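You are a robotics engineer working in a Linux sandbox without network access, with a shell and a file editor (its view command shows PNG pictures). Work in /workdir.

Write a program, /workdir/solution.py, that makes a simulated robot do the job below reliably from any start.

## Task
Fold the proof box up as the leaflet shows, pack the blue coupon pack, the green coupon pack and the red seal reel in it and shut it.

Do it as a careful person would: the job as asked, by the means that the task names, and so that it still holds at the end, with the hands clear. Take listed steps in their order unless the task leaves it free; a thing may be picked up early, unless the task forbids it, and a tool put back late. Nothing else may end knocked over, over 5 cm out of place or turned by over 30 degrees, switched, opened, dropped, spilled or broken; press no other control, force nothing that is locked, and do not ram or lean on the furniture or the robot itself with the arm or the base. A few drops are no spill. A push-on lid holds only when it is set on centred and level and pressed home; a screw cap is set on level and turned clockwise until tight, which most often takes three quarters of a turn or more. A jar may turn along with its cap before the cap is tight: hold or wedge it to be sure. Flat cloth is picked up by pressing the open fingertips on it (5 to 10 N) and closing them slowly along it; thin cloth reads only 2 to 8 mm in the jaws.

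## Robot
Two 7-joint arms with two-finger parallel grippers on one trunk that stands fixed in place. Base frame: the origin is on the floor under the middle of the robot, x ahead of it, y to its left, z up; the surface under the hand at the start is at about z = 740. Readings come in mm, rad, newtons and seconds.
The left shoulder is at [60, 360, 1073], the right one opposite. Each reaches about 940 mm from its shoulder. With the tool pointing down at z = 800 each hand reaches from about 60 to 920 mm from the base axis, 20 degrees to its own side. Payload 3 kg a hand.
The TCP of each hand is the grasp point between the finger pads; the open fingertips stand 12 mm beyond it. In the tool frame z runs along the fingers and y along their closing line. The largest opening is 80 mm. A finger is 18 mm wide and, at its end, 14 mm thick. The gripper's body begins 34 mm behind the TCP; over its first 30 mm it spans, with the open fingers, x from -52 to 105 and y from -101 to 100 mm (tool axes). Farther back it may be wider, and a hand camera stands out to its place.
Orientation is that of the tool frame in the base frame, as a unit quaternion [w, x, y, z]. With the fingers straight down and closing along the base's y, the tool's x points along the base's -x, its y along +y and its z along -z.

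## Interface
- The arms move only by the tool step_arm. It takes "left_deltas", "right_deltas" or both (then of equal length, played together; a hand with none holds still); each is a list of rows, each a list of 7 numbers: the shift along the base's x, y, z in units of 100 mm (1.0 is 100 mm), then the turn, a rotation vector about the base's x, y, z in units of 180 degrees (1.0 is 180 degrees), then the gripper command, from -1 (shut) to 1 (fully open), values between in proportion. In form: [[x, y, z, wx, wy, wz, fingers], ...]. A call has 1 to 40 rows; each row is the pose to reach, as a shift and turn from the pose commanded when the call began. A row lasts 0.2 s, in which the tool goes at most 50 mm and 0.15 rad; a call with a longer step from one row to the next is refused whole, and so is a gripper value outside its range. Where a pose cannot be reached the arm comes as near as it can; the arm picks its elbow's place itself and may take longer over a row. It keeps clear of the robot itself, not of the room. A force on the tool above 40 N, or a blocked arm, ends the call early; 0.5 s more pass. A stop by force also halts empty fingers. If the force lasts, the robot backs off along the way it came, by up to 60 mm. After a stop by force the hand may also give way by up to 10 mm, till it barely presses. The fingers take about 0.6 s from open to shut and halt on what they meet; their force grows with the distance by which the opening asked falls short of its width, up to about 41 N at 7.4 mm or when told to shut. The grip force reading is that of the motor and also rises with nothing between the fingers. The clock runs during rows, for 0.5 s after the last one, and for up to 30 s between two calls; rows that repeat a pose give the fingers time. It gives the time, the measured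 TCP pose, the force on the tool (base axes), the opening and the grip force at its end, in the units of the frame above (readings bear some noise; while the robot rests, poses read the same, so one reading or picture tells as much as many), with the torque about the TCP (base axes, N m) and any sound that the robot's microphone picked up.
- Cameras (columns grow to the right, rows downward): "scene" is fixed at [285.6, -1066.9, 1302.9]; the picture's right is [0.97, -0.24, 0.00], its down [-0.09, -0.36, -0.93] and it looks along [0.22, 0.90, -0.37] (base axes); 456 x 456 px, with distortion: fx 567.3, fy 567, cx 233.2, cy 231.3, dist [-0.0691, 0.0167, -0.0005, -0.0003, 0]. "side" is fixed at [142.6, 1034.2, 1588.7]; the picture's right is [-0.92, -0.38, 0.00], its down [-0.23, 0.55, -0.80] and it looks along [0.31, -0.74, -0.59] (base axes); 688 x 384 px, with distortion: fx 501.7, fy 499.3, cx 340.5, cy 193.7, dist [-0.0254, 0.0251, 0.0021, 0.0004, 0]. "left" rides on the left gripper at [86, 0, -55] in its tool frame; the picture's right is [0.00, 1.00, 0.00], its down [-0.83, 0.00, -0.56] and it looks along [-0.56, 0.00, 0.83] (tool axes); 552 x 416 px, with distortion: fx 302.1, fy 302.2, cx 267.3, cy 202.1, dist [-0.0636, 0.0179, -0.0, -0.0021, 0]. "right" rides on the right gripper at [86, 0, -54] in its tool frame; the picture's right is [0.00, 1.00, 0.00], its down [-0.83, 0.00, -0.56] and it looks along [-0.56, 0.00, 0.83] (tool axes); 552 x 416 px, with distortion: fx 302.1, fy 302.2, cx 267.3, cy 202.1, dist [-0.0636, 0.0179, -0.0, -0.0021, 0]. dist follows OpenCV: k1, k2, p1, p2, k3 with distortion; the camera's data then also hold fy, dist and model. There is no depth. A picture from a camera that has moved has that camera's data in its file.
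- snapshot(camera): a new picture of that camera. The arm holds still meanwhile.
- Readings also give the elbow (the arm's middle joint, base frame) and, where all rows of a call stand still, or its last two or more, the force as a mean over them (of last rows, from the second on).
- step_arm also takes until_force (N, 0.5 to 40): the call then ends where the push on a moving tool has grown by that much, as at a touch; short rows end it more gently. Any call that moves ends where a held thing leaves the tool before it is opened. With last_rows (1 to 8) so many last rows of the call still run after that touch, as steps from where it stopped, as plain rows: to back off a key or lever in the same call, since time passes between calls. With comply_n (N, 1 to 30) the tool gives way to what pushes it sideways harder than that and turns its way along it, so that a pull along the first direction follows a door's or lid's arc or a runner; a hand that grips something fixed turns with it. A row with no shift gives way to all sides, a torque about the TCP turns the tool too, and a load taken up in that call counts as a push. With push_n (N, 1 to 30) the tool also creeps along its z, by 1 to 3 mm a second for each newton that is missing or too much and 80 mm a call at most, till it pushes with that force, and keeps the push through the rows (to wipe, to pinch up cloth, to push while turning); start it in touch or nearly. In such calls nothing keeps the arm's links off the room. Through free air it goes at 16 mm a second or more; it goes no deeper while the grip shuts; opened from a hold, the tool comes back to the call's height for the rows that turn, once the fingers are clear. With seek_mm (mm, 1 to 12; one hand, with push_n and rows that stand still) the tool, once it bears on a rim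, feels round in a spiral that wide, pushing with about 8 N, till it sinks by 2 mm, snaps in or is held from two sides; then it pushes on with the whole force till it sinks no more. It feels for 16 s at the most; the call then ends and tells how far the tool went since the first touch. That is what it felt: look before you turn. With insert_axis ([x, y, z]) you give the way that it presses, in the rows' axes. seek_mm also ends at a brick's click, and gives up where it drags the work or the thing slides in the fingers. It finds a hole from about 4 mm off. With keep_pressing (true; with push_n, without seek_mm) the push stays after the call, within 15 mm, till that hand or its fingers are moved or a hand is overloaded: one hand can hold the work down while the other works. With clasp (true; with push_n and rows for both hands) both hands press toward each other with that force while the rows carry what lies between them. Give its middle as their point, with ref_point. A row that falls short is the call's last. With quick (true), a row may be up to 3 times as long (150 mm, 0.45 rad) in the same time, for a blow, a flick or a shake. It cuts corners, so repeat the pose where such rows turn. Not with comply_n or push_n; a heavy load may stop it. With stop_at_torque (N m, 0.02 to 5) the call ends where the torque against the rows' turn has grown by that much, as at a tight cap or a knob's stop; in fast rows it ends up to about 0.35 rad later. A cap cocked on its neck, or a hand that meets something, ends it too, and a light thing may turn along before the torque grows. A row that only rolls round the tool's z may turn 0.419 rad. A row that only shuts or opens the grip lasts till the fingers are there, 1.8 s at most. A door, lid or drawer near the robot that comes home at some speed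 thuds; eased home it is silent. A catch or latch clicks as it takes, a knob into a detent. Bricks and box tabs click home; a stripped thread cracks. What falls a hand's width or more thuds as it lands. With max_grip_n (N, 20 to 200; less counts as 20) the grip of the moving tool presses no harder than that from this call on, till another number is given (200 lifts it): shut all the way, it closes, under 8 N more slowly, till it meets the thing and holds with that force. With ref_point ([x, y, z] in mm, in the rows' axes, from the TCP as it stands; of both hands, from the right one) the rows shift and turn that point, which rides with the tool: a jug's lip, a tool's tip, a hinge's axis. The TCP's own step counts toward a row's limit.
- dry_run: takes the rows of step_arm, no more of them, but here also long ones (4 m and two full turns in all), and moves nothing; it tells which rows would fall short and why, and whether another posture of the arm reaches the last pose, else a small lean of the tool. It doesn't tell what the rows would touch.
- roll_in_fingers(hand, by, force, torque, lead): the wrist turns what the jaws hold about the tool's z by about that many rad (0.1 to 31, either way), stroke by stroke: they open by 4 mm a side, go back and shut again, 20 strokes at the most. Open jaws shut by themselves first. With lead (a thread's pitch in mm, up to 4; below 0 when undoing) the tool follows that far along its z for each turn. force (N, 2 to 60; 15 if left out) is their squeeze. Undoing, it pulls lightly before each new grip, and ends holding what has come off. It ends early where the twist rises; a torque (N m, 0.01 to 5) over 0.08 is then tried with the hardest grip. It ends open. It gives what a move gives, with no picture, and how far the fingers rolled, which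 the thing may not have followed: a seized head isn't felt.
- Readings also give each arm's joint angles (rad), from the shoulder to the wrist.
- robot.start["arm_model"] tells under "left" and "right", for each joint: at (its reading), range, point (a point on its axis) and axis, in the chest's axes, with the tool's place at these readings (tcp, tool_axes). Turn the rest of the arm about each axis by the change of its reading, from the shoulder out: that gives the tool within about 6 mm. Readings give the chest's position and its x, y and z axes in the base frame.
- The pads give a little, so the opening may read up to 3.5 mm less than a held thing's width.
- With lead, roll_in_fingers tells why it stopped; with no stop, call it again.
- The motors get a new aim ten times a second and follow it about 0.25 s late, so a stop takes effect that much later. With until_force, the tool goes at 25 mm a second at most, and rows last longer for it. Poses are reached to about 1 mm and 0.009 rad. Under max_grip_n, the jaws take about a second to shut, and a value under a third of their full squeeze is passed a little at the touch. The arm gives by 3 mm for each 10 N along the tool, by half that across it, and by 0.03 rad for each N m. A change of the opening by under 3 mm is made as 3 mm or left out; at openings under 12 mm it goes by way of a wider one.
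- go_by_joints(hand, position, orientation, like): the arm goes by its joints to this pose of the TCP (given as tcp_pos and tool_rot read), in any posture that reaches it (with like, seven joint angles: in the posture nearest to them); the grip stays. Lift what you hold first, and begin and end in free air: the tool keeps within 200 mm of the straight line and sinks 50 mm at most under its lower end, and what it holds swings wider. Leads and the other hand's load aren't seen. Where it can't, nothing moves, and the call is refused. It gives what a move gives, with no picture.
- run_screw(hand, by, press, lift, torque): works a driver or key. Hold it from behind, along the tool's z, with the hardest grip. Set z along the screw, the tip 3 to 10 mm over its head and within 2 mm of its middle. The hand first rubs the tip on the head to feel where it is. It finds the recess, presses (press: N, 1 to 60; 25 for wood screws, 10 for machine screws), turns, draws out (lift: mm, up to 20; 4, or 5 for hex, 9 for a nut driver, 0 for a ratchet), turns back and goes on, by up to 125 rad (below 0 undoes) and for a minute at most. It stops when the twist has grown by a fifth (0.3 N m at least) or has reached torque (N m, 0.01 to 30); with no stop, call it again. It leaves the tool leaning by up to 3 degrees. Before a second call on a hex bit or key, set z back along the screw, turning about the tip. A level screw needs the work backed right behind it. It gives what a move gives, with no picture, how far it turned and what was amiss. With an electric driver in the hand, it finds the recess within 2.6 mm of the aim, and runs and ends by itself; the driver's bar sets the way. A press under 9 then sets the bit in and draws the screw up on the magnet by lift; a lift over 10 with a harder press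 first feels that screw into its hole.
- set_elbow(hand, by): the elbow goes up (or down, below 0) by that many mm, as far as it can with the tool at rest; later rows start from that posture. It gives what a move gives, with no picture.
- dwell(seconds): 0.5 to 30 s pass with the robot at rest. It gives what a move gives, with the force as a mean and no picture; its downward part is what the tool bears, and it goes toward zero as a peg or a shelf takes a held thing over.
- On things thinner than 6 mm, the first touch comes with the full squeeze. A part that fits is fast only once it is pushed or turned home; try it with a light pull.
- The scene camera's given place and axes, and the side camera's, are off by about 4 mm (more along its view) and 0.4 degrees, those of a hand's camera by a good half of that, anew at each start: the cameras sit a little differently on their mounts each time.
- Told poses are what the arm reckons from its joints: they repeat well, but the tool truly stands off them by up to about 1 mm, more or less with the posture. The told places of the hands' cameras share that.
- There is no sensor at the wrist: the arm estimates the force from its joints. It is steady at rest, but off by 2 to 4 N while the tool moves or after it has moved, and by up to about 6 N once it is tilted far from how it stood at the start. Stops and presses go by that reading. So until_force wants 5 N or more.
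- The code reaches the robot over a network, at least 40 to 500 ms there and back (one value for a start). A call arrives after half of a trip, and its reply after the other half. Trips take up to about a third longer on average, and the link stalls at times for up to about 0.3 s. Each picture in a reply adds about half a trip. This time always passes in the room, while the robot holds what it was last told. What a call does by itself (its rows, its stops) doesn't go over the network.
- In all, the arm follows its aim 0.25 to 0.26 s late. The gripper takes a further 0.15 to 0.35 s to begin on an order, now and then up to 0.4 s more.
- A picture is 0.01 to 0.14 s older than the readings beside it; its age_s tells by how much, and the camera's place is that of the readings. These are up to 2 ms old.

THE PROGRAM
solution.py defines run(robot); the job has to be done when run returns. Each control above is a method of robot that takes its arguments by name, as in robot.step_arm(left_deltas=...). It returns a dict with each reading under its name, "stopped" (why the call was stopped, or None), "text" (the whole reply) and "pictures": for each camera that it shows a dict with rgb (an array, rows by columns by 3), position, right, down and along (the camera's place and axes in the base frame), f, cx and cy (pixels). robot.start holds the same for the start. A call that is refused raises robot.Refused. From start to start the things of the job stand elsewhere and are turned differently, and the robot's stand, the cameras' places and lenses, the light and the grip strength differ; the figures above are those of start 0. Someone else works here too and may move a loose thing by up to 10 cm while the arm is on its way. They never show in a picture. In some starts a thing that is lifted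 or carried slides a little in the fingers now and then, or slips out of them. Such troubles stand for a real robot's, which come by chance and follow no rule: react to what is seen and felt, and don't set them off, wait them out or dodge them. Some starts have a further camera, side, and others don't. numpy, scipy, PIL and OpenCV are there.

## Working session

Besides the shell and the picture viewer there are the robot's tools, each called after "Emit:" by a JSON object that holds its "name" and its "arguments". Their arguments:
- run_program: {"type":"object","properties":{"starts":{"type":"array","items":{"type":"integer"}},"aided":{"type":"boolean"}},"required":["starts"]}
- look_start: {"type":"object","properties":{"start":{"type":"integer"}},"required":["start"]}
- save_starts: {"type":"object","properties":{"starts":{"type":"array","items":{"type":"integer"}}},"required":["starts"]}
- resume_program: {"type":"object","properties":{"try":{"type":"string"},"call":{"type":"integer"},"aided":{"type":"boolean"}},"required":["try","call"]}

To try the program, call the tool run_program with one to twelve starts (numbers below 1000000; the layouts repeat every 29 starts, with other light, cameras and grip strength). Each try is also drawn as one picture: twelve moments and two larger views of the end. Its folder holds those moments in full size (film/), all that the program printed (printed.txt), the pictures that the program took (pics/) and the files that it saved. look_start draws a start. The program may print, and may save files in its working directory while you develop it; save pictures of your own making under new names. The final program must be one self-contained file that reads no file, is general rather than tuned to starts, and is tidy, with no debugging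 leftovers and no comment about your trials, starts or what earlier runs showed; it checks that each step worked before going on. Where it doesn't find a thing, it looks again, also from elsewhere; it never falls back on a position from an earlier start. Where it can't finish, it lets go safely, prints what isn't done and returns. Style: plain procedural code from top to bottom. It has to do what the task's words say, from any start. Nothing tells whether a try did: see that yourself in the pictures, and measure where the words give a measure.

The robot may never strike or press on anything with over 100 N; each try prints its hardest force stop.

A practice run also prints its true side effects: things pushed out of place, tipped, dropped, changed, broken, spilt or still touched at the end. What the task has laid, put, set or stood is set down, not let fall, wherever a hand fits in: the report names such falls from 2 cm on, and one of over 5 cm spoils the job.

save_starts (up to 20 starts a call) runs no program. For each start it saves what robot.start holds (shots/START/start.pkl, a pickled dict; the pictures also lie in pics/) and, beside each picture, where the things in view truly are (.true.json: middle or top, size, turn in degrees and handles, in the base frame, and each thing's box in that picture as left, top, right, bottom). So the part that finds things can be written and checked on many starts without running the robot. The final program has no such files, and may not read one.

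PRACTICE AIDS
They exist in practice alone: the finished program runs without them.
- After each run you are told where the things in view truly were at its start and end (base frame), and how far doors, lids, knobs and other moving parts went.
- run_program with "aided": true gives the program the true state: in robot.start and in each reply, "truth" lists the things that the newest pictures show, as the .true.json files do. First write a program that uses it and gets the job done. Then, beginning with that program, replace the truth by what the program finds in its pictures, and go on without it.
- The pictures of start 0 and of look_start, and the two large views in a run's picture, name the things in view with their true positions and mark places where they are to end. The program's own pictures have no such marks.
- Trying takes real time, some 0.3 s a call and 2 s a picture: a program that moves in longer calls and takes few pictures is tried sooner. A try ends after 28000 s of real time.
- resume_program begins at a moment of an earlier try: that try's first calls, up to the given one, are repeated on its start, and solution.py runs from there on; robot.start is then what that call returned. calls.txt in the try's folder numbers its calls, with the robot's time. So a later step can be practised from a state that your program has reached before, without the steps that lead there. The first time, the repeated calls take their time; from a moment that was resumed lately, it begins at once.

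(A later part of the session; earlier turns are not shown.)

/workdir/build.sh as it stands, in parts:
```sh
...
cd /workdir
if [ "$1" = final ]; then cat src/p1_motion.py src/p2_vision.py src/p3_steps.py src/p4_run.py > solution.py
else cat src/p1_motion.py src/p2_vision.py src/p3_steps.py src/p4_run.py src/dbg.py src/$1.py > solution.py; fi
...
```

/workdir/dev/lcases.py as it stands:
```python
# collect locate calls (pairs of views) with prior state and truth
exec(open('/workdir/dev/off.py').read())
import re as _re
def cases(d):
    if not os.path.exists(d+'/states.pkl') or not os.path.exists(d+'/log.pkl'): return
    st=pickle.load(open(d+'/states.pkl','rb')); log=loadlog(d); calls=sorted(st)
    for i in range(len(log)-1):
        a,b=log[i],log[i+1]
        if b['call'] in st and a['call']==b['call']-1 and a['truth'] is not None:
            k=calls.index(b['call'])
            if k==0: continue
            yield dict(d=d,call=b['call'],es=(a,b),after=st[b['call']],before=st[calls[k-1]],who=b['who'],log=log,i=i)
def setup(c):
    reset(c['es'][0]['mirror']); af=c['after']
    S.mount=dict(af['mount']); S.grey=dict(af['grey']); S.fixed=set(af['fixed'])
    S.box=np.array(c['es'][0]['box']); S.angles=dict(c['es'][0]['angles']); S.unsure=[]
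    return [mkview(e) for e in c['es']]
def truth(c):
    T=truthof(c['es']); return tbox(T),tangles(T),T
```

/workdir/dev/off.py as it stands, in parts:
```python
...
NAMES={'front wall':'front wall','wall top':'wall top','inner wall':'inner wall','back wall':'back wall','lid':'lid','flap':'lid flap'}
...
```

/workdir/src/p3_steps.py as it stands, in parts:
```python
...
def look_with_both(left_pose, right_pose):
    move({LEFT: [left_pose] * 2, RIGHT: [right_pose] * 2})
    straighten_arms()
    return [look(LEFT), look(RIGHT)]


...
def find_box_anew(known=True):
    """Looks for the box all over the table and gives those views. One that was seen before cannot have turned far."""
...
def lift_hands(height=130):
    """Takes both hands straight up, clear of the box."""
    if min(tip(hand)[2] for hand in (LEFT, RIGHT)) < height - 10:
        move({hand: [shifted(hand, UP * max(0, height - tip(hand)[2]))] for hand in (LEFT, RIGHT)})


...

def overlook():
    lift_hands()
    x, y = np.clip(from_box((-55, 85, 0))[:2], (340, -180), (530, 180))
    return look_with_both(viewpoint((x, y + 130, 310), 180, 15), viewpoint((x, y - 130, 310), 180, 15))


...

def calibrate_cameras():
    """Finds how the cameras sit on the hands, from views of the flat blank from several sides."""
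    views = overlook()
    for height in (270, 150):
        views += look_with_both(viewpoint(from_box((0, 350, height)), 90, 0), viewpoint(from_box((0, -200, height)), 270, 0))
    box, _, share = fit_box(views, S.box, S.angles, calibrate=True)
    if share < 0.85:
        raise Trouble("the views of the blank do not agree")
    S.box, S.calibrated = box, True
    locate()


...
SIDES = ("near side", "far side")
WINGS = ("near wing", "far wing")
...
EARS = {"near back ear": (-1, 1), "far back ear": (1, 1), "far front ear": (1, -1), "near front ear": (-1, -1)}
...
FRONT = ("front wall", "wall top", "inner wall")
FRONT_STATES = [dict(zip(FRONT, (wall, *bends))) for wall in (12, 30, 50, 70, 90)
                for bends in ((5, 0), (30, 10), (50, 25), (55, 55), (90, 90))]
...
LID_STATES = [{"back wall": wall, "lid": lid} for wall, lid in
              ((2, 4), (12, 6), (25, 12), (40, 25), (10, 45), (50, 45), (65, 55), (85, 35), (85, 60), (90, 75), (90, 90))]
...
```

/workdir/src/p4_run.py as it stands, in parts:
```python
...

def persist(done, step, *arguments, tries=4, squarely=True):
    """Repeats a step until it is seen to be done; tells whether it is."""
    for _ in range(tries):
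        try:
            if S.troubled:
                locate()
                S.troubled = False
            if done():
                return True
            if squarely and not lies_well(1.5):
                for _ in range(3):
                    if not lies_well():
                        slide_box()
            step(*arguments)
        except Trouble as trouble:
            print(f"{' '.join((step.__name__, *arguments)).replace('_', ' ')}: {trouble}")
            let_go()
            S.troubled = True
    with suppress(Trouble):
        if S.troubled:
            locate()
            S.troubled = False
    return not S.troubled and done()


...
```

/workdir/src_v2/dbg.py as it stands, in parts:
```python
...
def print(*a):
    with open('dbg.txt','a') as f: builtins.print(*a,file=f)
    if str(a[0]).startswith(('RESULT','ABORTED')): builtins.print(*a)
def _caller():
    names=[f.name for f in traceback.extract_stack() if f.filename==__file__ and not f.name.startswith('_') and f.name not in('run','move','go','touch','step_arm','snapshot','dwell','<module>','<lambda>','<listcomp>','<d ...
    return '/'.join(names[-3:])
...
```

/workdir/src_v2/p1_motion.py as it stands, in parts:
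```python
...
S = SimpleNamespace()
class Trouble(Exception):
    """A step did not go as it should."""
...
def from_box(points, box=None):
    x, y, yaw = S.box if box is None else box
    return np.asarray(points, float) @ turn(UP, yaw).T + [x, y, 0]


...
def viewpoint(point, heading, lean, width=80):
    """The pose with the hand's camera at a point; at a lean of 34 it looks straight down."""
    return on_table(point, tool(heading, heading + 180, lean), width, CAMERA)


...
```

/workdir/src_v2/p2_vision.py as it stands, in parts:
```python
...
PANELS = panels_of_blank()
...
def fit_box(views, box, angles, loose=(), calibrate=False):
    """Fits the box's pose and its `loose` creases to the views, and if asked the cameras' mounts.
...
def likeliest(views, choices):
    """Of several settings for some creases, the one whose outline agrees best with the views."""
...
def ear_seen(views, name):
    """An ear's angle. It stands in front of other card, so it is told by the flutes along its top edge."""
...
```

View /workdir/dev/a.png

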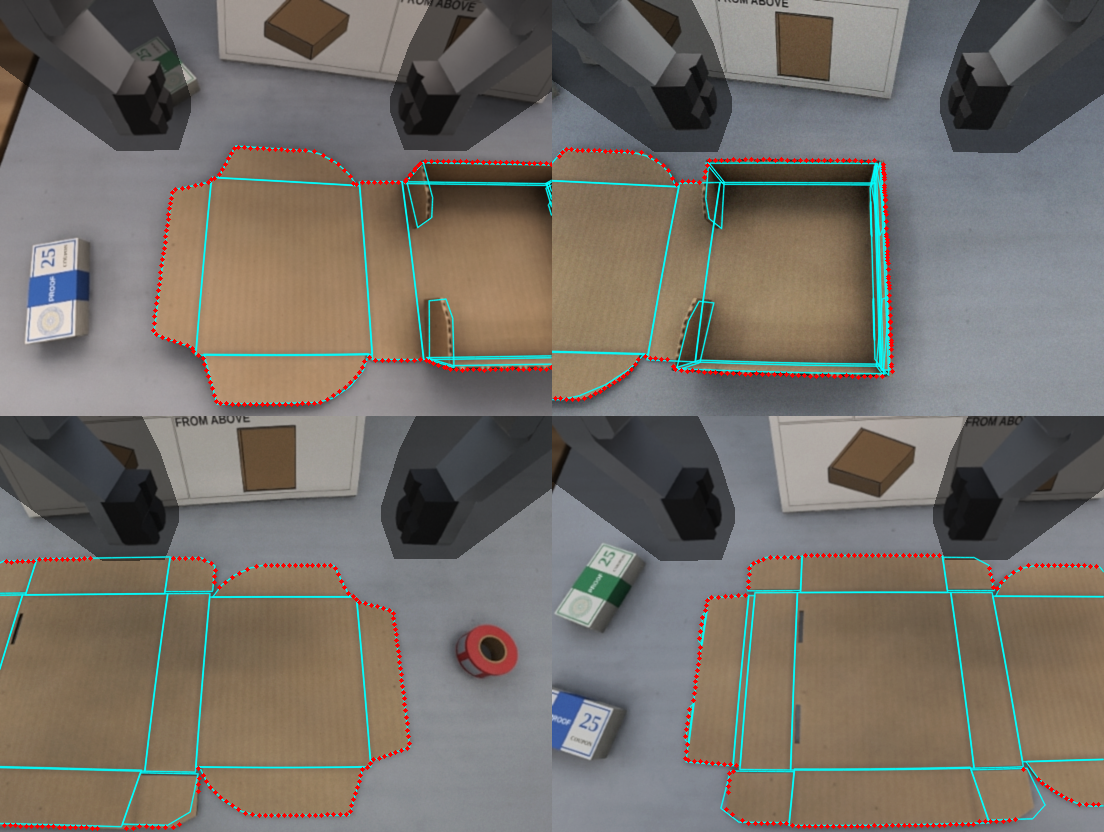

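```bash
cd /workdir && python3 - <<'EOF'
import re
p='src/p3_steps.py'; s=open(p).read()
old=s[s.index('def overlook():'):s.index('def calibrate_cameras():')]
new='''def overlook(shift=(0, 0), lean=15):
    lift_hands()
    x, y = np.clip(from_box((-55, 85, 0))[:2], (340, -180), (530, 180)) + shift
    return look_with_both(viewpoint((x, y + 130, 310), 180, lean), viewpoint((x, y - 130, 310), 180, lean))


def may_change(*names, angles=range(0, 106, 7)):
    """Notes the creases that the next look at the box has to measure afresh."""
    S.unsure = [[{name: angle} for angle in angles] for name in names]


def match_box(views, changed):
    """Fits the box's pose to the views, then its creases too. Tells whether it matches them."""
    before = S.angles
    for loose in ([], [name for name in PANELS if (before[name] or name in changed) and name not in S.fixed]):
        S.angles = dict(before)
        for choices in S.unsure:
            S.angles.update(likeliest(views, choices))
        S.box, S.angles, share = fit_box(views, S.box, S.angles, loose)
    return share > 0.7


def locate():
    """Looks at the box and updates its pose and its creases."""
    last_seen = S.box, dict(S.angles)
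    changed = {name for choices in S.unsure for name in choices[0]}
    for again in (False, True):
        if again:
            find_box_anew()
        views = overlook()
        matches = match_box(views, changed)
        if matches and any(8 < S.angles[name] < 70 for name in changed & {*SIDES, *WINGS, "flap"}):
            views += overlook((-90, 85), 5)  # from one place, a short panel looks the same flat and half raised
            matches = match_box(views, changed)
        if matches:
            S.angles.update({name: ear_seen(views, name) for name in changed & EARS.keys()})
            S.unsure = []
            return
        S.box, S.angles = last_seen[0], dict(last_seen[1])
    raise Trouble("the box does not look as it should")


'''
s=s.replace(old,new); open(p,'w').write(s)
EOF
cat > dev/l3.py <<'EOF'
exec(open('/workdir/dev/lcases.py').read())
def old_match(views,changed):
    for choices in S.unsure: S.angles.update(likeliest(views, choices))
    loose = [name for name in PANELS if (S.angles[name] or name in changed) and name not in S.fixed]
    S.box, S.angles, share = fit_box(views, S.box, S.angles, loose)
    return share>0.7
def infer(c):
    w=c['who']; A=S.angles
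    todo=[n for n in SIDES+WINGS if A[n]<80]
    if 'fold_lengthwise' in w and todo: may_change(todo[0])
    elif 'fold_ears' in w: may_change(*EARS,angles=(0,15,45,90))
    elif 'raise_front' in w: may_change('front wall')
    elif 'roll_front' in w and 'front wall' not in S.fixed: S.unsure=[FRONT_STATES]
    elif 'fold_back_wall' in w: S.unsure=[LID_STATES]
    elif 'fold_flap' in w: may_change('flap')
    elif 'shut' in w: S.unsure=[LID_STATES,[{"flap": a} for a in (25,45,65,90)]]
    elif 'persist' in w:
        ch=[n for n in PANELS if c['after']['angles'][n]!=A[n] and (not A[n] or abs(c['after']['angles'][n]-A[n])>12)]
        if any(n in ch for n in('lid','back wall')): S.unsure=[LID_STATES]
        elif any(n in ch for n in FRONT): S.unsure=[FRONT_STATES]
        elif any(n in ch for n in EARS): may_change(*EARS,angles=(0,15,45,90))
        elif ch: may_change(ch[0])
    return {n for ch in S.unsure for n in ch[0]}
rng=np.random.default_rng(int(sys.argv[3]) if len(sys.argv)>3 else 0); amp=float(sys.argv[2]); n=0; bad={'old':0,'new':0}; tt={'old':0,'new':0}
for d in sorted(glob.glob(f'/workdir/runs/{sys.argv[1]}_*')):
    for c in cases(d):
        if 'stock' in c['who'] or 'calib' in c['who']: continue
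        views=setup(c); tb,ta,T=truth(c); changed=infer(c)
        if not changed and rng.random()>0.3: continue
        box0=S.box+rng.uniform(-1,1,3)*amp*np.array([1,0.7,0.15]); a0=dict(S.angles); out={}
        for tag,f in(('old',old_match),('new',match_box)):
            S.box,S.angles=box0.copy(),dict(a0); t0=time.time(); ok=f(views,changed); tt[tag]+=time.time()-t0
            seen=lambda n: n not in NAMES or NAMES[n] in T
            errs={k:(round(S.angles[k]),round(ta[k])) for k in PANELS if k not in S.fixed and 'tab' not in k and k not in('wall top','inner wall') and seen(k) and abs(S.angles[k]-ta[k])>12 and not ('shut' in c['who'] and k not in('lid','back wall'))}
            eb=S.box-c['after']['box']
            wrong=bool(errs) or not ok or np.any(abs(eb)>(2.5,2.5,1)); bad[tag]+=wrong; out[tag]=(wrong,ok,eb,errs)
        n+=1
        if out['old'][0] or out['new'][0]: print(d[-8:],c['call'],c['who'][:22],(box0-c['after']['box']),*[f'\n      {t}: {o[1]} {o[2]} {o[3]}' for t,o in out.items() if o[0]])
print(n,bad,{k:round(v/n,2) for k,v in tt.items()})
EOF
(python3 dev/l3.py 137 0 > /tmp/l3a.txt &  python3 dev/l3.py 136 12 > /tmp/l3b.txt; wait); cat /tmp/l3a.txt; cut -c1-170 /tmp/l3b.txt
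```

```text
start153 127 fold_lengthwise/locate [-1.9 -1.4  0.1] 
      old: True [0. 0. 0.] {'near front ear': (0, -12), 'near back ear': (0, -12)} 
      new: True [0. 0. 0.] {'near front ear': (0, -12), 'near back ear': (0, -12)}
start153 157 fold_lengthwise/locate [0.4 1.2 0.1] 
      old: True [0. 0. 0.] {'near front ear': (0, -12), 'far front ear': (0, -12), 'far back ear': (0, -12)} 
      new: True [-0. -0. -0.] {'near front ear': (0, -12), 'far front ear': (0, -12), 'far back ear': (0, -12)}
start154 126 fold_lengthwise/locate [0.5 1.3 0.1] 
      old: True [0. 0. 0.] {'far front ear': (0, -13), 'far back ear': (0, -13)} 
      new: True [-0.  0. -0.] {'far front ear': (0, -13), 'far back ear': (0, -13)}
start154 346 persist/locate/locate [-7.5  1.6 -0.2] 
      old: True [0. 0. 0.] {'near wing': (22, 0)}
start155 109 persist/locate/locate [-4.6 -0.5 -0.4] 
      old: True [0. 0. 0.] {'near side': (32, 2)}
start156 159 persist/locate/locate [-14.9   8.2   0.6] 
      old: True [0. 0. 0.] {'near side': (-72, 84)}
start156 203 fold_ears/locate/locat [-0.7  0.3 -0.1] 
      old: True [-0. -0.  0.] {'near side': (-69, 86)} 
      new: True [-0. -0.  0.] {'near side': (-69, 86)}
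start156 229 fold_ears/locate/locat [-1.5  0.  -0.4] 
      old: True [-0. -0. -0.] {'near side': (-69, 86)} 
      new: True [-0. -0. -0.] {'near side': (-69, 86)}
start156 255 fold_ears/locate/locat [-2.2 -0.2 -0.3] 
      old: True [0. 0. 0.] {'near side': (-70, 86)} 
      new: True [0. 0. 0.] {'near side': (-70, 86)}
start157 67 persist/locate/locate [-4.5 -1.2  0. ] 
      old: True [0. 0. 0.] {'near side': (31, 1)}
start157 311 persist/locate/locate [ 1.3 -0.3  1.1] 
      old: True [0. 0. 0.] {'near wing': (30, 0)}
start157 331 fold_lengthwise/locate [-0.6  0.3  0.1] 
      old: True [0. 0. 0.] {'near wing': (28, 0)} 
      new: True [ 0.  0. -0.] {'near wing': (26, 0)}
start157 376 fold_lengthwise/locate [-0.8  0.2  0. ] 
      old: True [0. 0. 0.] {'near wing': (26, 0)} 
      new: True [ 0.  0. -0.] {'near wing': (23, 0)}
start159 126 fold_lengthwise/locate [0.7 1.7 0.1] 
      old: True [0. 0. 0.] {'far front ear': (0, -13), 'far back ear': (0, -13)} 
      new: True [-0.  0. -0.] {'far front ear': (0, -13), 'far back ear': (0, -13)}
start159 314 persist/locate/locate [-8.7  1.1  0.2] 
      old: True [0. 0. 0.] {'near wing': (23, 0)}
start159 336 fold_lengthwise/locate [-0.   0.2  0.1] 
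      old: True [0. 0. 0.] {'near wing': (16, 0)}
start159 353 persist/locate/locate [ 0.5 -0.2  0.9] 
      old: True [-0.  -0.1  0. ] {'near wing': (19, 0)}
start160 138 persist/locate/locate [3.9 0.6 0. ] 
      old: True [0. 0. 0.] {'far side': (64, 1)}
start161 144 persist/locate/locate [ 5.9 -0.1 -0.1] 
      old: True [0. 0. 0.] {'far side': (63, 1)}
start161 185 persist/locate/locate [2.9 0.6 0.1] 
      old: True [0. 0. 0.] {'far side': (64, 0)}
start162 122 persist/locate/locate [5.4 1.1 0.4] 
      old: True [0. 0. 0.] {'far side': (62, 1)}
start162 173 persist/locate/locate [7.5 1.  0.6] 
      old: True [0. 0. 0.] {'far side': (54, 11)}
start163 84 persist/locate/locate [-3.6 -1.3  0.4] 
      old: True [0. 0. 0.] {'near side': (32, 0)}
start163 135 persist/locate/locate [-3.4 -1.2 -0.1] 
      old: True [0. 0. 0.] {'near side': (32, 1)}
121 {'old': np.int64(24), 'new': np.int64(9)} {'old': 0.19, 'new': 0.35}
start140 108 fold_lengthwise/locate [7.5 8.1 0.5] 
      old: True [0. 0. 0.] {'far front ear': (0, -13), 'far back ear': (0, -13)} 
      new: True [-0. -0. -0.] {'far front ear': (0, -13), 'far back ear': (0, -13)}
start140 273 fold_lengthwise/locate [-12.8  -6.    0.5] 
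      old: True [-0.   0.1  0.1] {'near wing': (104, 88)}
start141 96 fold_lengthwise/locate [10.  -3.5  0.6] 
      old: True [ 0. -0.  0.] {'far front ear': (0, -13), 'far back ear': (0, -13)} 
      new: True [-0. -0. -0.] {'far front ear': (0, -13), 'far back ear': (0, -13)}
start142 128 fold_lengthwise/locate [6.  4.7 1.7] 
      old: True [ 0. -0.  0.] {'far front ear': (0, -13), 'far back ear': (0, -13)} 
      new: True [-0. -0.  0.] {'far front ear': (0, -13), 'far back ear': (0, -13)}
start142 326 fold_lengthwise/locate [-6.2  4.7  1.5] 
      old: True [-0.  -0.1  0.1] {'near wing': (284, 89)}
start143 119 fold_lengthwise/locate [7.7 3.6 1.8] 
      old: True [ 0. -0.  0.] {'far front ear': (0, -13), 'far back ear': (0, -13)} 
      new: True [ 0. -0.  0.] {'far front ear': (0, -13), 'far back ear': (0, -13)}
start145 127 fold_lengthwise/locate [ 4.8 -1.2  0.9] 
      old: True [ 0. -0.  0.] {'far front ear': (0, -13), 'far back ear': (0, -13)} 
      new: True [-0.  0. -0.] {'far front ear': (0, -13), 'far back ear': (0, -13)}
start146 288 fold_lengthwise/locate [-2.3  5.1  1.1] 
      old: True [-0.1 -0.1  0.1] {'near wing': (104, 89)}
start147 109 fold_lengthwise/locate [-1.1  3.2 -1.3] 
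      old: True [-0. -0. -0.] {'far front ear': (0, -13), 'far back ear': (0, -13)} 
      new: True [-0. -0. -0.] {'far front ear': (0, -13), 'far back ear': (0, -13)}
start150 127 fold_lengthwise/locate [ 7.9 -4.   0.4] 
      old: True [ 0. -0.  0.] {'far front ear': (0, -13), 'far back ear': (0, -13)} 
      new: True [ 0. -0.  0.] {'far front ear': (0, -13), 'far back ear': (0, -13)}
start151 328 fold_lengthwise/locate [-9.7 -6.   0.5] 
      old: True [-0.1 -1.7  0.7] {'near wing': (104, 90)}
129 {'old': np.int64(11), 'new': np.int64(7)} {'old': 0.19, 'new': 0.34}
```

```bash
cd /workdir && sed -i 's/def persist(done, step, \*arguments, tries=4, squarely=True)/def persist(done, step, *arguments, tries=6, squarely=True)/' src/p4_run.py && python3 - <<'EOF'
p='/workdir/src/dbg.py'; s=open(p).read()
s=s.replace("'look','look_with_both','overlook')","'look','look_with_both','overlook','faulty')")
open(p,'w').write(s)
EOF
./build.sh t5
```

```text
(no output)
```

Emit:
{"name": "run_program", "arguments": {"starts": [164,165,166,167,168,169,170,171,172,173,174,175], "aided": true}}

```text
start 164: the program ran to its end; ended at 1034 s after 653 calls; force stops 0; side effects: none; picture: runs/138_start164/film.png
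truly, at the start (base frame, mm): proof box middle [505.0, -220.0, 741.0], turned -15.0 degrees; blue coupon pack middle [445.0, 232.0, 750.0], turned -139.0 degrees; proof box inside top [505.0, -218.0, 743.0], turned -15.0 degrees; green coupon pack middle [603.0, 237.0, 750.0], turned -89.0 degrees; red seal reel middle [636.0, -512.0, 751.0], turned -44.0 degrees; proof box left lid wing middle [461.0, 20.0, 741.0], turned to 0.0 degrees (shut 90.0, open 0.0); proof box lid flap middle [589.0, 86.0, 741.0], turned to 0.0 degrees (shut 90.0, open 0.0); proof box lid middle [562.0, -11.0, 741.0], turned to 0.0 degrees (shut 90.0, open 0.0); proof box left back ear middle [423.0, -83.0, 741.0], turned to 0.0 degrees (shut 90.0, open 0.0); proof box right front ear middle [586.0, -359.0, 741.0], turned to -0.0 degrees (shut 90.0, open 0.0); proof box back wall middle [534.0, -113.0, 741.0], turned to -0.0 degrees (shut 90.0, open 0.0); proof box wall top middle [468.0, -353.0, 741.0], turned to -0.0 degrees (shut 90.0, open 0.0); proof box front wall middle [475.0, -327.0, 741.0], turned to -0.0 degrees (shut 90.0, open 0.0); proof box inner wall middle [461.0, -379.0, 741.0], turned to 0.0 degrees (shut 90.0, open 0.0); proof box right side middle [616.0, -251.0, 741.0], turned to 0.0 degrees (shut 90.0, open 0.0); proof box right lid wing middle [665.0, -37.0, 741.0], turned to 0.0 degrees (shut 90.0, open 0.0)
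truly, at the end (base frame, mm): proof box middle [511.0, -106.0, 741.0], turned 2.0 degrees; blue coupon pack middle [524.0, -62.0, 753.0], turned -177.0 degrees; proof box inside top [511.0, -104.0, 743.0], turned 2.0 degrees; green coupon pack middle [540.0, -134.0, 753.0], turned 3.0 degrees; red seal reel middle [461.0, -128.0, 754.0], turned -41.0 degrees; proof box lid middle [511.0, -99.0, 791.0], turned to 91.8 degrees (shut 90.0, open 0.0); proof box left lid wing middle [424.0, -105.0, 772.0], turned to 88.6 degrees (shut 90.0, open 0.0); proof box left back ear middle [443.0, -25.0, 766.0], turned to 89.4 degrees (shut 90.0, open 0.0); proof box left side middle [419.0, -109.0, 766.0], turned to 89.2 degrees (shut 90.0, open 0.0); proof box back wall middle [508.0, -18.0, 766.0], turned to 87.3 degrees (shut 90.0, open 0.0); proof box wall top middle [514.0, -189.0, 790.0], turned to 89.1 degrees (shut 90.0, open 0.0); proof box lid flap middle [514.0, -181.0, 772.0], turned to 87.6 degrees (shut 90.0, open 0.0); proof box left front ear middle [451.0, -192.0, 766.0], turned to 89.6 degrees (shut 90.0, open 0.0); proof box right back ear middle [573.0, -20.0, 766.0], turned to 89.4 degrees (shut 90.0, open 0.0); proof box inner wall middle [514.0, -186.0, 766.0], turned to 90.1 degrees (shut 90.0, open 0.0); proof box front wall middle [514.0, -193.0, 766.0], turned to 89.4 degrees (shut 90.0, open 0.0)
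truly, parts that move: proof box left lid wing turns from 90 (shut) to 0 (open) degrees: 0 at the start, 0 to 151.4 on the way, 88.6 at the end; proof box lid flap turns from 90 (shut) to 0 (open) degrees: 0 at the start, 0 to 118.5 on the way, 87.6 at the end; proof box lid turns from 90 (shut) to 0 (open) degrees: 0 at the start, -0.2 to 91.8 on the way, 91.8 at the end; proof box left back ear turns from 90 (shut) to 0 (open) degrees: 0 at the start, -25.2 to 163.2 on the way, 89.4 at the end; proof box right front ear turns from 90 (shut) to 0 (open) degrees: -0 at the start, -23.9 to 145.8 on the way, 89.6 at the end; proof box back wall turns from 90 (shut) to 0 (open) degrees: -0 at the start, -0.5 to 90.7 on the way, 87.3 at the end; proof box wall top turns from 90 (shut) to 0 (open) degrees: -0 at the start, -0 to 97.1 on the way, 89.1 at the end; proof box front wall turns from 90 (shut) to 0 (open) degrees: -0 at the start, -0 to 91.2 on the way, 89.4 at the end
RESULT None

start 165: the program ran to its end; ended at 1022 s after 568 calls; force stops 1, the hardest at 40 N; side effects: none; picture: runs/138_start165/film.png
truly, at the start (base frame, mm): proof box middle [483.0, -173.0, 741.0], turned 23.0 degrees; blue coupon pack middle [548.0, 260.0, 750.0], turned 55.0 degrees; proof box inside top [483.0, -171.0, 743.0], turned 23.0 degrees; green coupon pack middle [411.0, 228.0, 750.0], turned -104.0 degrees; red seal reel middle [375.0, -402.0, 751.0], turned 28.0 degrees; proof box left front ear middle [422.0, -322.0, 741.0], turned to -0.0 degrees (shut 90.0, open 0.0); proof box front wall middle [527.0, -274.0, 741.0], turned to -0.0 degrees (shut 90.0, open 0.0); proof box wall top middle [538.0, -300.0, 741.0], turned to -0.0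 degrees (shut 90.0, open 0.0); proof box inner wall middle [549.0, -324.0, 741.0], turned to 0.0 degrees (shut 90.0, open 0.0); proof box left side middle [377.0, -219.0, 741.0], turned to 0.0 degrees (shut 90.0, open 0.0); proof box right front ear middle [634.0, -230.0, 741.0], turned to -0.0 degrees (shut 90.0, open 0.0); proof box right lid wing middle [493.0, 71.0, 741.0], turned to 0.0 degrees (shut 90.0, open 0.0); proof box left back ear middle [334.0, -117.0, 741.0], turned to 0.0 degrees (shut 90.0, open 0.0); proof box right side middle [590.0, -127.0, 741.0], turned to 0.0 degrees (shut 90.0, open 0.0); proof box right back ear middle [546.0, -26.0, 741.0], turned to 0.0 degrees (shut 90.0, open 0.0); proof box back wall middle [440.0, -71.0, 741.0], turned to -0.0 degrees (shut 90.0, open 0.0)
truly, at the end (base frame, mm): proof box middle [478.0, -117.0, 741.0], turned 2.0 degrees; blue coupon pack middle [493.0, -73.0, 753.0], turned 2.0 degrees; proof box inside top [478.0, -115.0, 743.0], turned 2.0 degrees; green coupon pack middle [507.0, -144.0, 753.0], turned 1.0 degrees; red seal reel middle [425.0, -138.0, 754.0], turned 26.0 degrees; proof box wall top middle [481.0, -201.0, 789.0], turned to 90.6 degrees (shut 90.0, open 0.0); proof box lid middle [478.0, -110.0, 789.0], turned to 92.7 degrees (shut 90.0, open 0.0); proof box lid flap middle [480.0, -192.0, 770.0], turned to 86.9 degrees (shut 90.0, open 0.0); proof box inner wall middle [480.0, -197.0, 766.0], turned to 88.6 degrees (shut 90.0, open 0.0); proof box front wall middle [481.0, -204.0, 766.0], turned to 89.4 degrees (shut 90.0, open 0.0); proof box right front ear middle [543.0, -199.0, 766.0], turned to 89.6 degrees (shut 90.0, open 0.0); proof box right lid wing middle [565.0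, -111.0, 771.0], turned to 88.9 degrees (shut 90.0, open 0.0); proof box left front ear middle [418.0, -202.0, 766.0], turned to 89.6 degrees (shut 90.0, open 0.0); proof box right side middle [570.0, -114.0, 766.0], turned to 89.3 degrees (shut 90.0, open 0.0); proof box left lid wing middle [391.0, -116.0, 771.0], turned to 89.1 degrees (shut 90.0, open 0.0); proof box left side middle [386.0, -120.0, 766.0], turned to 89.3 degrees (shut 90.0, open 0.0)
truly, parts that move: proof box left front ear turns from 90 (shut) to 0 (open) degrees: -0 at the start, -27.9 to 144.3 on the way, 89.6 at the end; proof box front wall turns from 90 (shut) to 0 (open) degrees: -0 at the start, -0 to 90.9 on the way, 89.4 at the end; proof box wall top turns from 90 (shut) to 0 (open) degrees: -0 at the start, -0 to 97.2 on the way, 90.6 at the end; proof box inner wall turns from 90 (shut) to 0 (open) degrees: 0 at the start, 0 to 107.4 on the way, 88.6 at the end; proof box left side turns from 90 (shut) to 0 (open) degrees: 0 at the start, 0 to 146.4 on the way, 89.3 at the end; proof box right front ear turns from 90 (shut) to 0 (open) degrees: -0 at the start, -23.9 to 146.7 on the way, 89.6 at the end; proof box right lid wing turns from 90 (shut) to 0 (open) degrees: 0 at the start, 0 to 151.5 on the way, 88.9 at the end; proof box left back ear turns from 90 (shut) to 0 (open) degrees: 0 at the start, -27.9 to 162.5 on the way, 90.1 at the end
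RESULT None

start 166: the program ran to its end; ended at 1033 s after 635 calls; force stops 0; side effects: none; picture: runs/138_start166/film.png
truly, at the start (base frame, mm): proof box middle [426.0, -175.0, 741.0], turned -9.0 degrees; blue coupon pack middle [400.0, 258.0, 750.0], turned -104.0 degrees; proof box inside top [427.0, -173.0, 743.0], turned -9.0 degrees; green coupon pack middle [611.0, 285.0, 750.0], turned 125.0 degrees; red seal reel middle [553.0, -418.0, 751.0], turned -169.0 degrees; proof box right lid wing middle [564.0, 27.0, 741.0], turned to 0.0 degrees (shut 90.0, open 0.0); proof box lid flap middle [474.0, 139.0, 741.0], turned to 0.0 degrees (shut 90.0, open 0.0); proof box lid middle [459.0, 39.0, 741.0], turned to 0.0 degrees (shut 90.0, open 0.0); leaflet middle [821.0, -67.0, 873.0], turned -87.0 degrees; proof box right front ear middle [524.0, -303.0, 741.0], turned to -0.0 degrees (shut 90.0, open 0.0); proof box right back ear middle [557.0, -83.0, 741.0], turned to 0.0 degrees (shut 90.0, open 0.0); proof box inner wall middle [402.0, -338.0, 741.0], turned to 0.0 degrees (shut 90.0, open 0.0); proof box wall top middle [406.0, -311.0, 741.0], turned to -0.0 degrees (shut 90.0, open 0.0); proof box front wall middle [410.0, -284.0, 741.0], turned to -0.0 degrees (shut 90.0, open 0.0); proof box back wall middle [443.0, -65.0, 741.0], turned to -0.0 degrees (shut 90.0, open 0.0); proof box left lid wing middle [355.0, 58.0, 741.0], turned to 0.0 degrees (shut 90.0, open 0.0)
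truly, at the end (base frame, mm): proof box middle [510.0, -90.0, 741.0], turned -3.0 degrees; blue coupon pack middle [526.0, -48.0, 753.0], turned -2.0 degrees; proof box inside top [510.0, -89.0, 743.0], turned -3.0 degrees; green coupon pack middle [534.0, -119.0, 753.0], turned 179.0 degrees; red seal reel middle [456.0, -107.0, 754.0], turned -171.0 degrees; proof box wall top middle [506.0, -174.0, 790.0], turned to 88.3 degrees (shut 90.0, open 0.0); proof box lid middle [510.0, -83.0, 789.0], turned to 92.7 degrees (shut 90.0, open 0.0); proof box lid flap middle [506.0, -165.0, 770.0], turned to 86.9 degrees (shut 90.0, open 0.0); proof box inner wall middle [506.0, -170.0, 766.0], turned to 90.9 degrees (shut 90.0, open 0.0); proof box front wall middle [506.0, -177.0, 766.0], turned to 89.4 degrees (shut 90.0, open 0.0); proof box right front ear middle [568.0, -177.0, 766.0], turned to 89.6 degrees (shut 90.0, open 0.0); proof box right lid wing middle [597.0, -90.0, 771.0], turned to 88.8 degrees (shut 90.0, open 0.0); proof box right side middle [601.0, -95.0, 766.0], turned to 89.2 degrees (shut 90.0, open 0.0); proof box left front ear middle [443.0, -171.0, 766.0], turned to 89.6 degrees (shut 90.0, open 0.0); proof box left lid wing middle [423.0, -82.0, 771.0], turned to 88.5 degrees (shut 90.0, open 0.0); proof box left side middle [418.0, -86.0, 766.0], turned to 89.2 degrees (shut 90.0, open 0.0)
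truly, parts that move: proof box right lid wing turns from 90 (shut) to 0 (open) degrees: 0 at the start, 0 to 151.9 on the way, 88.8 at the end; proof box lid flap turns from 90 (shut) to 0 (open) degrees: 0 at the start, 0 to 118.1 on the way, 86.9 at the end; proof box lid turns from 90 (shut) to 0 (open) degrees: 0 at the start, -0.1 to 92.7 on the way, 92.7 at the end; proof box right front ear turns from 90 (shut) to 0 (open) degrees: -0 at the start, -25.1 to 143.1 on the way, 89.6 at the end; proof box right back ear turns from 90 (shut) to 0 (open) degrees: 0 at the start, -25 to 160.9 on the way, 89.4 at the end; proof box inner wall turns from 90 (shut) to 0 (open) degrees: 0 at the start, 0 to 107.7 on the way, 90.9 at the end; proof box wall top turns from 90 (shut) to 0 (open) degrees: -0 at the start, -0 to 97.3 on the way, 88.3 at the end; proof box front wall turns from 90 (shut) to 0 (open) degrees: -0 at the start, -0 to 92.4 on the way, 89.4 at the end
RESULT None

start 167: the program ran to its end; ended at 911 s after 612 calls; force stops 1, the hardest at 40 N; side effects: none; picture: runs/138_start167/film.png
truly, at the start (base frame, mm): proof box middle [510.0, -61.0, 741.0], turned 1.0 degrees; blue coupon pack middle [430.0, 335.0, 750.0], turned 130.0 degrees; proof box inside top [510.0, -59.0, 743.0], turned 1.0 degrees; green coupon pack middle [722.0, 280.0, 750.0], turned 160.0 degrees; red seal reel middle [462.0, -420.0, 751.0], turned 150.0 degrees; proof box right lid wing middle [613.0, 160.0, 741.0], turned to 0.0 degrees (shut 90.0, open 0.0); proof box lid flap middle [506.0, 256.0, 741.0], turned to 0.0 degrees (shut 90.0, open 0.0); leaflet middle [796.0, -174.0, 873.0], turned -97.0 degrees; proof box lid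 middle [507.0, 155.0, 741.0], turned to 0.0 degrees (shut 90.0, open 0.0); proof box right back ear middle [624.0, 51.0, 741.0], turned to 0.0 degrees (shut 90.0, open 0.0); proof box right front ear middle [627.0, -172.0, 741.0], turned to -0.0 degrees (shut 90.0, open 0.0); proof box back wall middle [509.0, 50.0, 741.0], turned to -0.0 degrees (shut 90.0, open 0.0); proof box inner wall middle [512.0, -226.0, 741.0], turned to 0.0 degrees (shut 90.0, open 0.0); proof box wall top middle [512.0, -199.0, 741.0], turned to -0.0 degrees (shut 90.0, open 0.0); proof box front wall middle [511.0, -172.0, 741.0], turned to -0.0 degrees (shut 90.0, open 0.0); proof box left lid wing middle [402.0, 157.0, 741.0], turned to 0.0 degrees (shut 90.0, open 0.0)
truly, at the end (base frame, mm): proof box middle [499.0, -117.0, 741.0], turned 2.0 degrees; blue coupon pack middle [514.0, -73.0, 753.0], turned -177.0 degrees; proof box inside top [499.0, -116.0, 743.0], turned 2.0 degrees; green coupon pack middle [529.0, -143.0, 753.0], turned -179.0 degrees; red seal reel middle [445.0, -137.0, 754.0], turned 153.0 degrees; proof box wall top middle [502.0, -201.0, 790.0], turned to 89.3 degrees (shut 90.0, open 0.0); proof box lid middle [499.0, -110.0, 789.0], turned to 92.7 degrees (shut 90.0, open 0.0); proof box lid flap middle [502.0, -193.0, 770.0], turned to 86.9 degrees (shut 90.0, open 0.0); proof box inner wall middle [502.0, -197.0, 766.0], turned to 89.9 degrees (shut 90.0, open 0.0); proof box front wall middle [502.0, -204.0, 766.0], turned to 89.4 degrees (shut 90.0, open 0.0); proof box right front ear middle [565.0, -199.0, 766.0], turned to 89.6 degrees (shut 90.0, open 0.0); proof box left front ear middle [440.0, -203.0, 766.0], turned to 89.6 degrees (shut 90.0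, open 0.0); proof box right lid wing middle [587.0, -111.0, 771.0], turned to 89.2 degrees (shut 90.0, open 0.0); proof box right side middle [591.0, -114.0, 766.0], turned to 89.2 degrees (shut 90.0, open 0.0); proof box left lid wing middle [412.0, -116.0, 771.0], turned to 87.7 degrees (shut 90.0, open 0.0); proof box left side middle [408.0, -121.0, 766.0], turned to 89.2 degrees (shut 90.0, open 0.0)
truly, parts that move: proof box right lid wing turns from 90 (shut) to 0 (open) degrees: 0 at the start, 0 to 152.3 on the way, 89.2 at the end; proof box lid flap turns from 90 (shut) to 0 (open) degrees: 0 at the start, 0 to 115.5 on the way, 86.9 at the end; proof box lid turns from 90 (shut) to 0 (open) degrees: 0 at the start, -0.2 to 92.7 on the way, 92.7 at the end; proof box right back ear turns from 90 (shut) to 0 (open) degrees: 0 at the start, -26.1 to 160.8 on the way, 89.4 at the end; proof box right front ear turns from 90 (shut) to 0 (open) degrees: -0 at the start, -26.1 to 145.3 on the way, 89.6 at the end; proof box back wall turns from 90 (shut) to 0 (open) degrees: -0 at the start, -0.4 to 90.6 on the way, 87.3 at the end; proof box inner wall turns from 90 (shut) to 0 (open) degrees: 0 at the start, 0 to 102.5 on the way, 89.9 at the end; proof box wall top turns from 90 (shut) to 0 (open) degrees: -0 at the start, -0 to 97 on the way, 89.3 at the end
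RESULT None

start 168: the program ran to its end; ended at 1013 s after 547 calls; force stops 2, the hardest at 40 N; side effects: none; picture: runs/138_start168/film.png
truly, at the start (base frame, mm): proof box middle [379.0, -131.0, 741.0], turned -10.0 degrees; blue coupon pack middle [337.0, 336.0, 750.0], turned -132.0 degrees; proof box inside top [380.0, -129.0, 743.0], turned -10.0 degrees; green coupon pack middle [329.0, 477.0, 750.0], turned -114.0 degrees; red seal reel middle [490.0, -344.0, 751.0], turned -74.0 degrees; leaflet middle [682.0, 134.0, 873.0], turned -83.0 degrees; proof box right side middle [493.0, -150.0, 741.0], turned to 0.0 degrees (shut 90.0, open 0.0); proof box right front ear middle [474.0, -261.0, 741.0], turned to -0.0 degrees (shut 90.0, open 0.0); proof box front wall middle [361.0, -240.0, 741.0], turned to -0.0 degrees (shut 90.0, open 0.0); proof box lid flap middle [433.0, 182.0, 741.0], turned to 0.0 degrees (shut 90.0, open 0.0); proof box right back ear middle [512.0, -41.0, 741.0], turned to 0.0 degrees (shut 90.0, open 0.0); proof box wall top middle [356.0, -267.0, 741.0], turned to -0.0 degrees (shut 90.0, open 0.0); proof box inner wall middle [352.0, -293.0, 741.0], turned to 0.0 degrees (shut 90.0, open 0.0); proof box right lid wing middle [521.0, 68.0, 741.0], turned to 0.0 degrees (shut 90.0, open 0.0); proof box back wall middle [398.0, -21.0, 741.0], turned to -0.0 degrees (shut 90.0, open 0.0); proof box lid middle [416.0, 83.0, 741.0], turned to 0.0 degrees (shut 90.0, open 0.0)
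truly, at the end (base frame, mm): proof box middle [398.0, -132.0, 741.0], turned -2.0 degrees; blue coupon pack middle [415.0, -91.0, 753.0], turned 179.0 degrees; proof box inside top [398.0, -130.0, 743.0], turned -2.0 degrees; green coupon pack middle [425.0, -160.0, 753.0], turned -2.0 degrees; red seal reel middle [346.0, -150.0, 754.0], turned -74.0 degrees; proof box wall top middle [395.0, -216.0, 790.0], turned to 88.9 degrees (shut 90.0, open 0.0); proof box lid middle [398.0, -125.0, 790.0], turned to 92.6 degrees (shut 90.0, open 0.0); proof box lid flap middle [396.0, -207.0, 770.0], turned to 87.0 degrees (shut 90.0, open 0.0); proof box inner wall middle [395.0, -212.0, 766.0], turned to 90.2 degrees (shut 90.0, open 0.0); proof box front wall middle [395.0, -219.0, 766.0], turned to 89.4 degrees (shut 90.0, open 0.0); proof box right front ear middle [458.0, -218.0, 766.0], turned to 89.6 degrees (shut 90.0, open 0.0); proof box right lid wing middle [486.0, -131.0, 771.0], turned to 89.1 degrees (shut 90.0, open 0.0); proof box right side middle [490.0, -135.0, 766.0], turned to 89.2 degrees (shut 90.0, open 0.0); proof box left front ear middle [333.0, -213.0, 766.0], turned to 89.6 degrees (shut 90.0, open 0.0); proof box left lid wing middle [311.0, -125.0, 771.0], turned to 88.9 degrees (shut 90.0, open 0.0); proof box left side middle [306.0, -129.0, 766.0], turned to 89.2 degrees (shut 90.0, open 0.0)
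truly, parts that move: proof box right side turns from 90 (shut) to 0 (open) degrees: 0 at the start, 0 to 145.4 on the way, 89.2 at the end; proof box right front ear turns from 90 (shut) to 0 (open) degrees: -0 at the start, -25.9 to 143.6 on the way, 89.6 at the end; proof box front wall turns from 90 (shut) to 0 (open) degrees: -0 at the start, -0 to 91.6 on the way, 89.4 at the end; proof box lid flap turns from 90 (shut) to 0 (open) degrees: 0 at the start, 0 to 118.9 on the way, 87 at the end; proof box right back ear turns from 90 (shut) to 0 (open) degrees: 0 at the start, -25.8 to 162.1 on the way, 89.4 at the end; proof box wall top turns from 90 (shut) to 0 (open) degrees: -0 at the start, -0 to 97.2 on the way, 88.9 at the end; proof box inner wall turns from 90 (shut) to 0 (open) degrees: 0 at the start, 0 to 108.1 on the way, 90.2 at the end; proof box right lid wing turns from 90 (shut) to 0 (open) degrees: 0 at the start, 0 to 152.1 on the way, 89.1 at the end
RESULT None

start 169: the program ran to its end; ended at 995 s after 653 calls; force stops 2, the hardest at 40 N; side effects: none; picture: runs/138_start169/film.png
truly, at the start (base frame, mm): proof box middle [457.0, -14.0, 741.0], turned 3.0 degrees; blue coupon pack middle [438.0, 463.0, 750.0], turned 38.0 degrees; proof box inside top [457.0, -12.0, 743.0], turned 3.0 degrees; green coupon pack middle [585.0, 456.0, 750.0], turned -105.0 degrees; red seal reel middle [471.0, -294.0, 751.0], turned 42.0 degrees; proof box front wall middle [464.0, -125.0, 741.0], turned to -0.0 degrees (shut 90.0, open 0.0); proof box wall top middle [465.0, -152.0, 741.0], turned to -0.0 degrees (shut 90.0, open 0.0); proof box right side middle [573.0, -7.0, 741.0], turned to 0.0 degrees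 (shut 90.0, open 0.0); proof box right front ear middle [579.0, -119.0, 741.0], turned to -0.0 degrees (shut 90.0, open 0.0); proof box inner wall middle [467.0, -179.0, 741.0], turned to 0.0 degrees (shut 90.0, open 0.0); proof box left side middle [342.0, -21.0, 741.0], turned to -0.0 degrees (shut 90.0, open 0.0); proof box left front ear middle [349.0, -133.0, 741.0], turned to -0.0 degrees (shut 90.0, open 0.0); proof box back wall middle [451.0, 97.0, 741.0], turned to -0.0 degrees (shut 90.0, open 0.0); proof box lid flap middle [439.0, 303.0, 741.0], turned to 0.0 degrees (shut 90.0, open 0.0); proof box right back ear middle [566.0, 103.0, 741.0], turned to 0.0 degrees (shut 90.0, open 0.0); proof box lid middle [445.0, 202.0, 741.0], turned to 0.0 degrees (shut 90.0, open 0.0)
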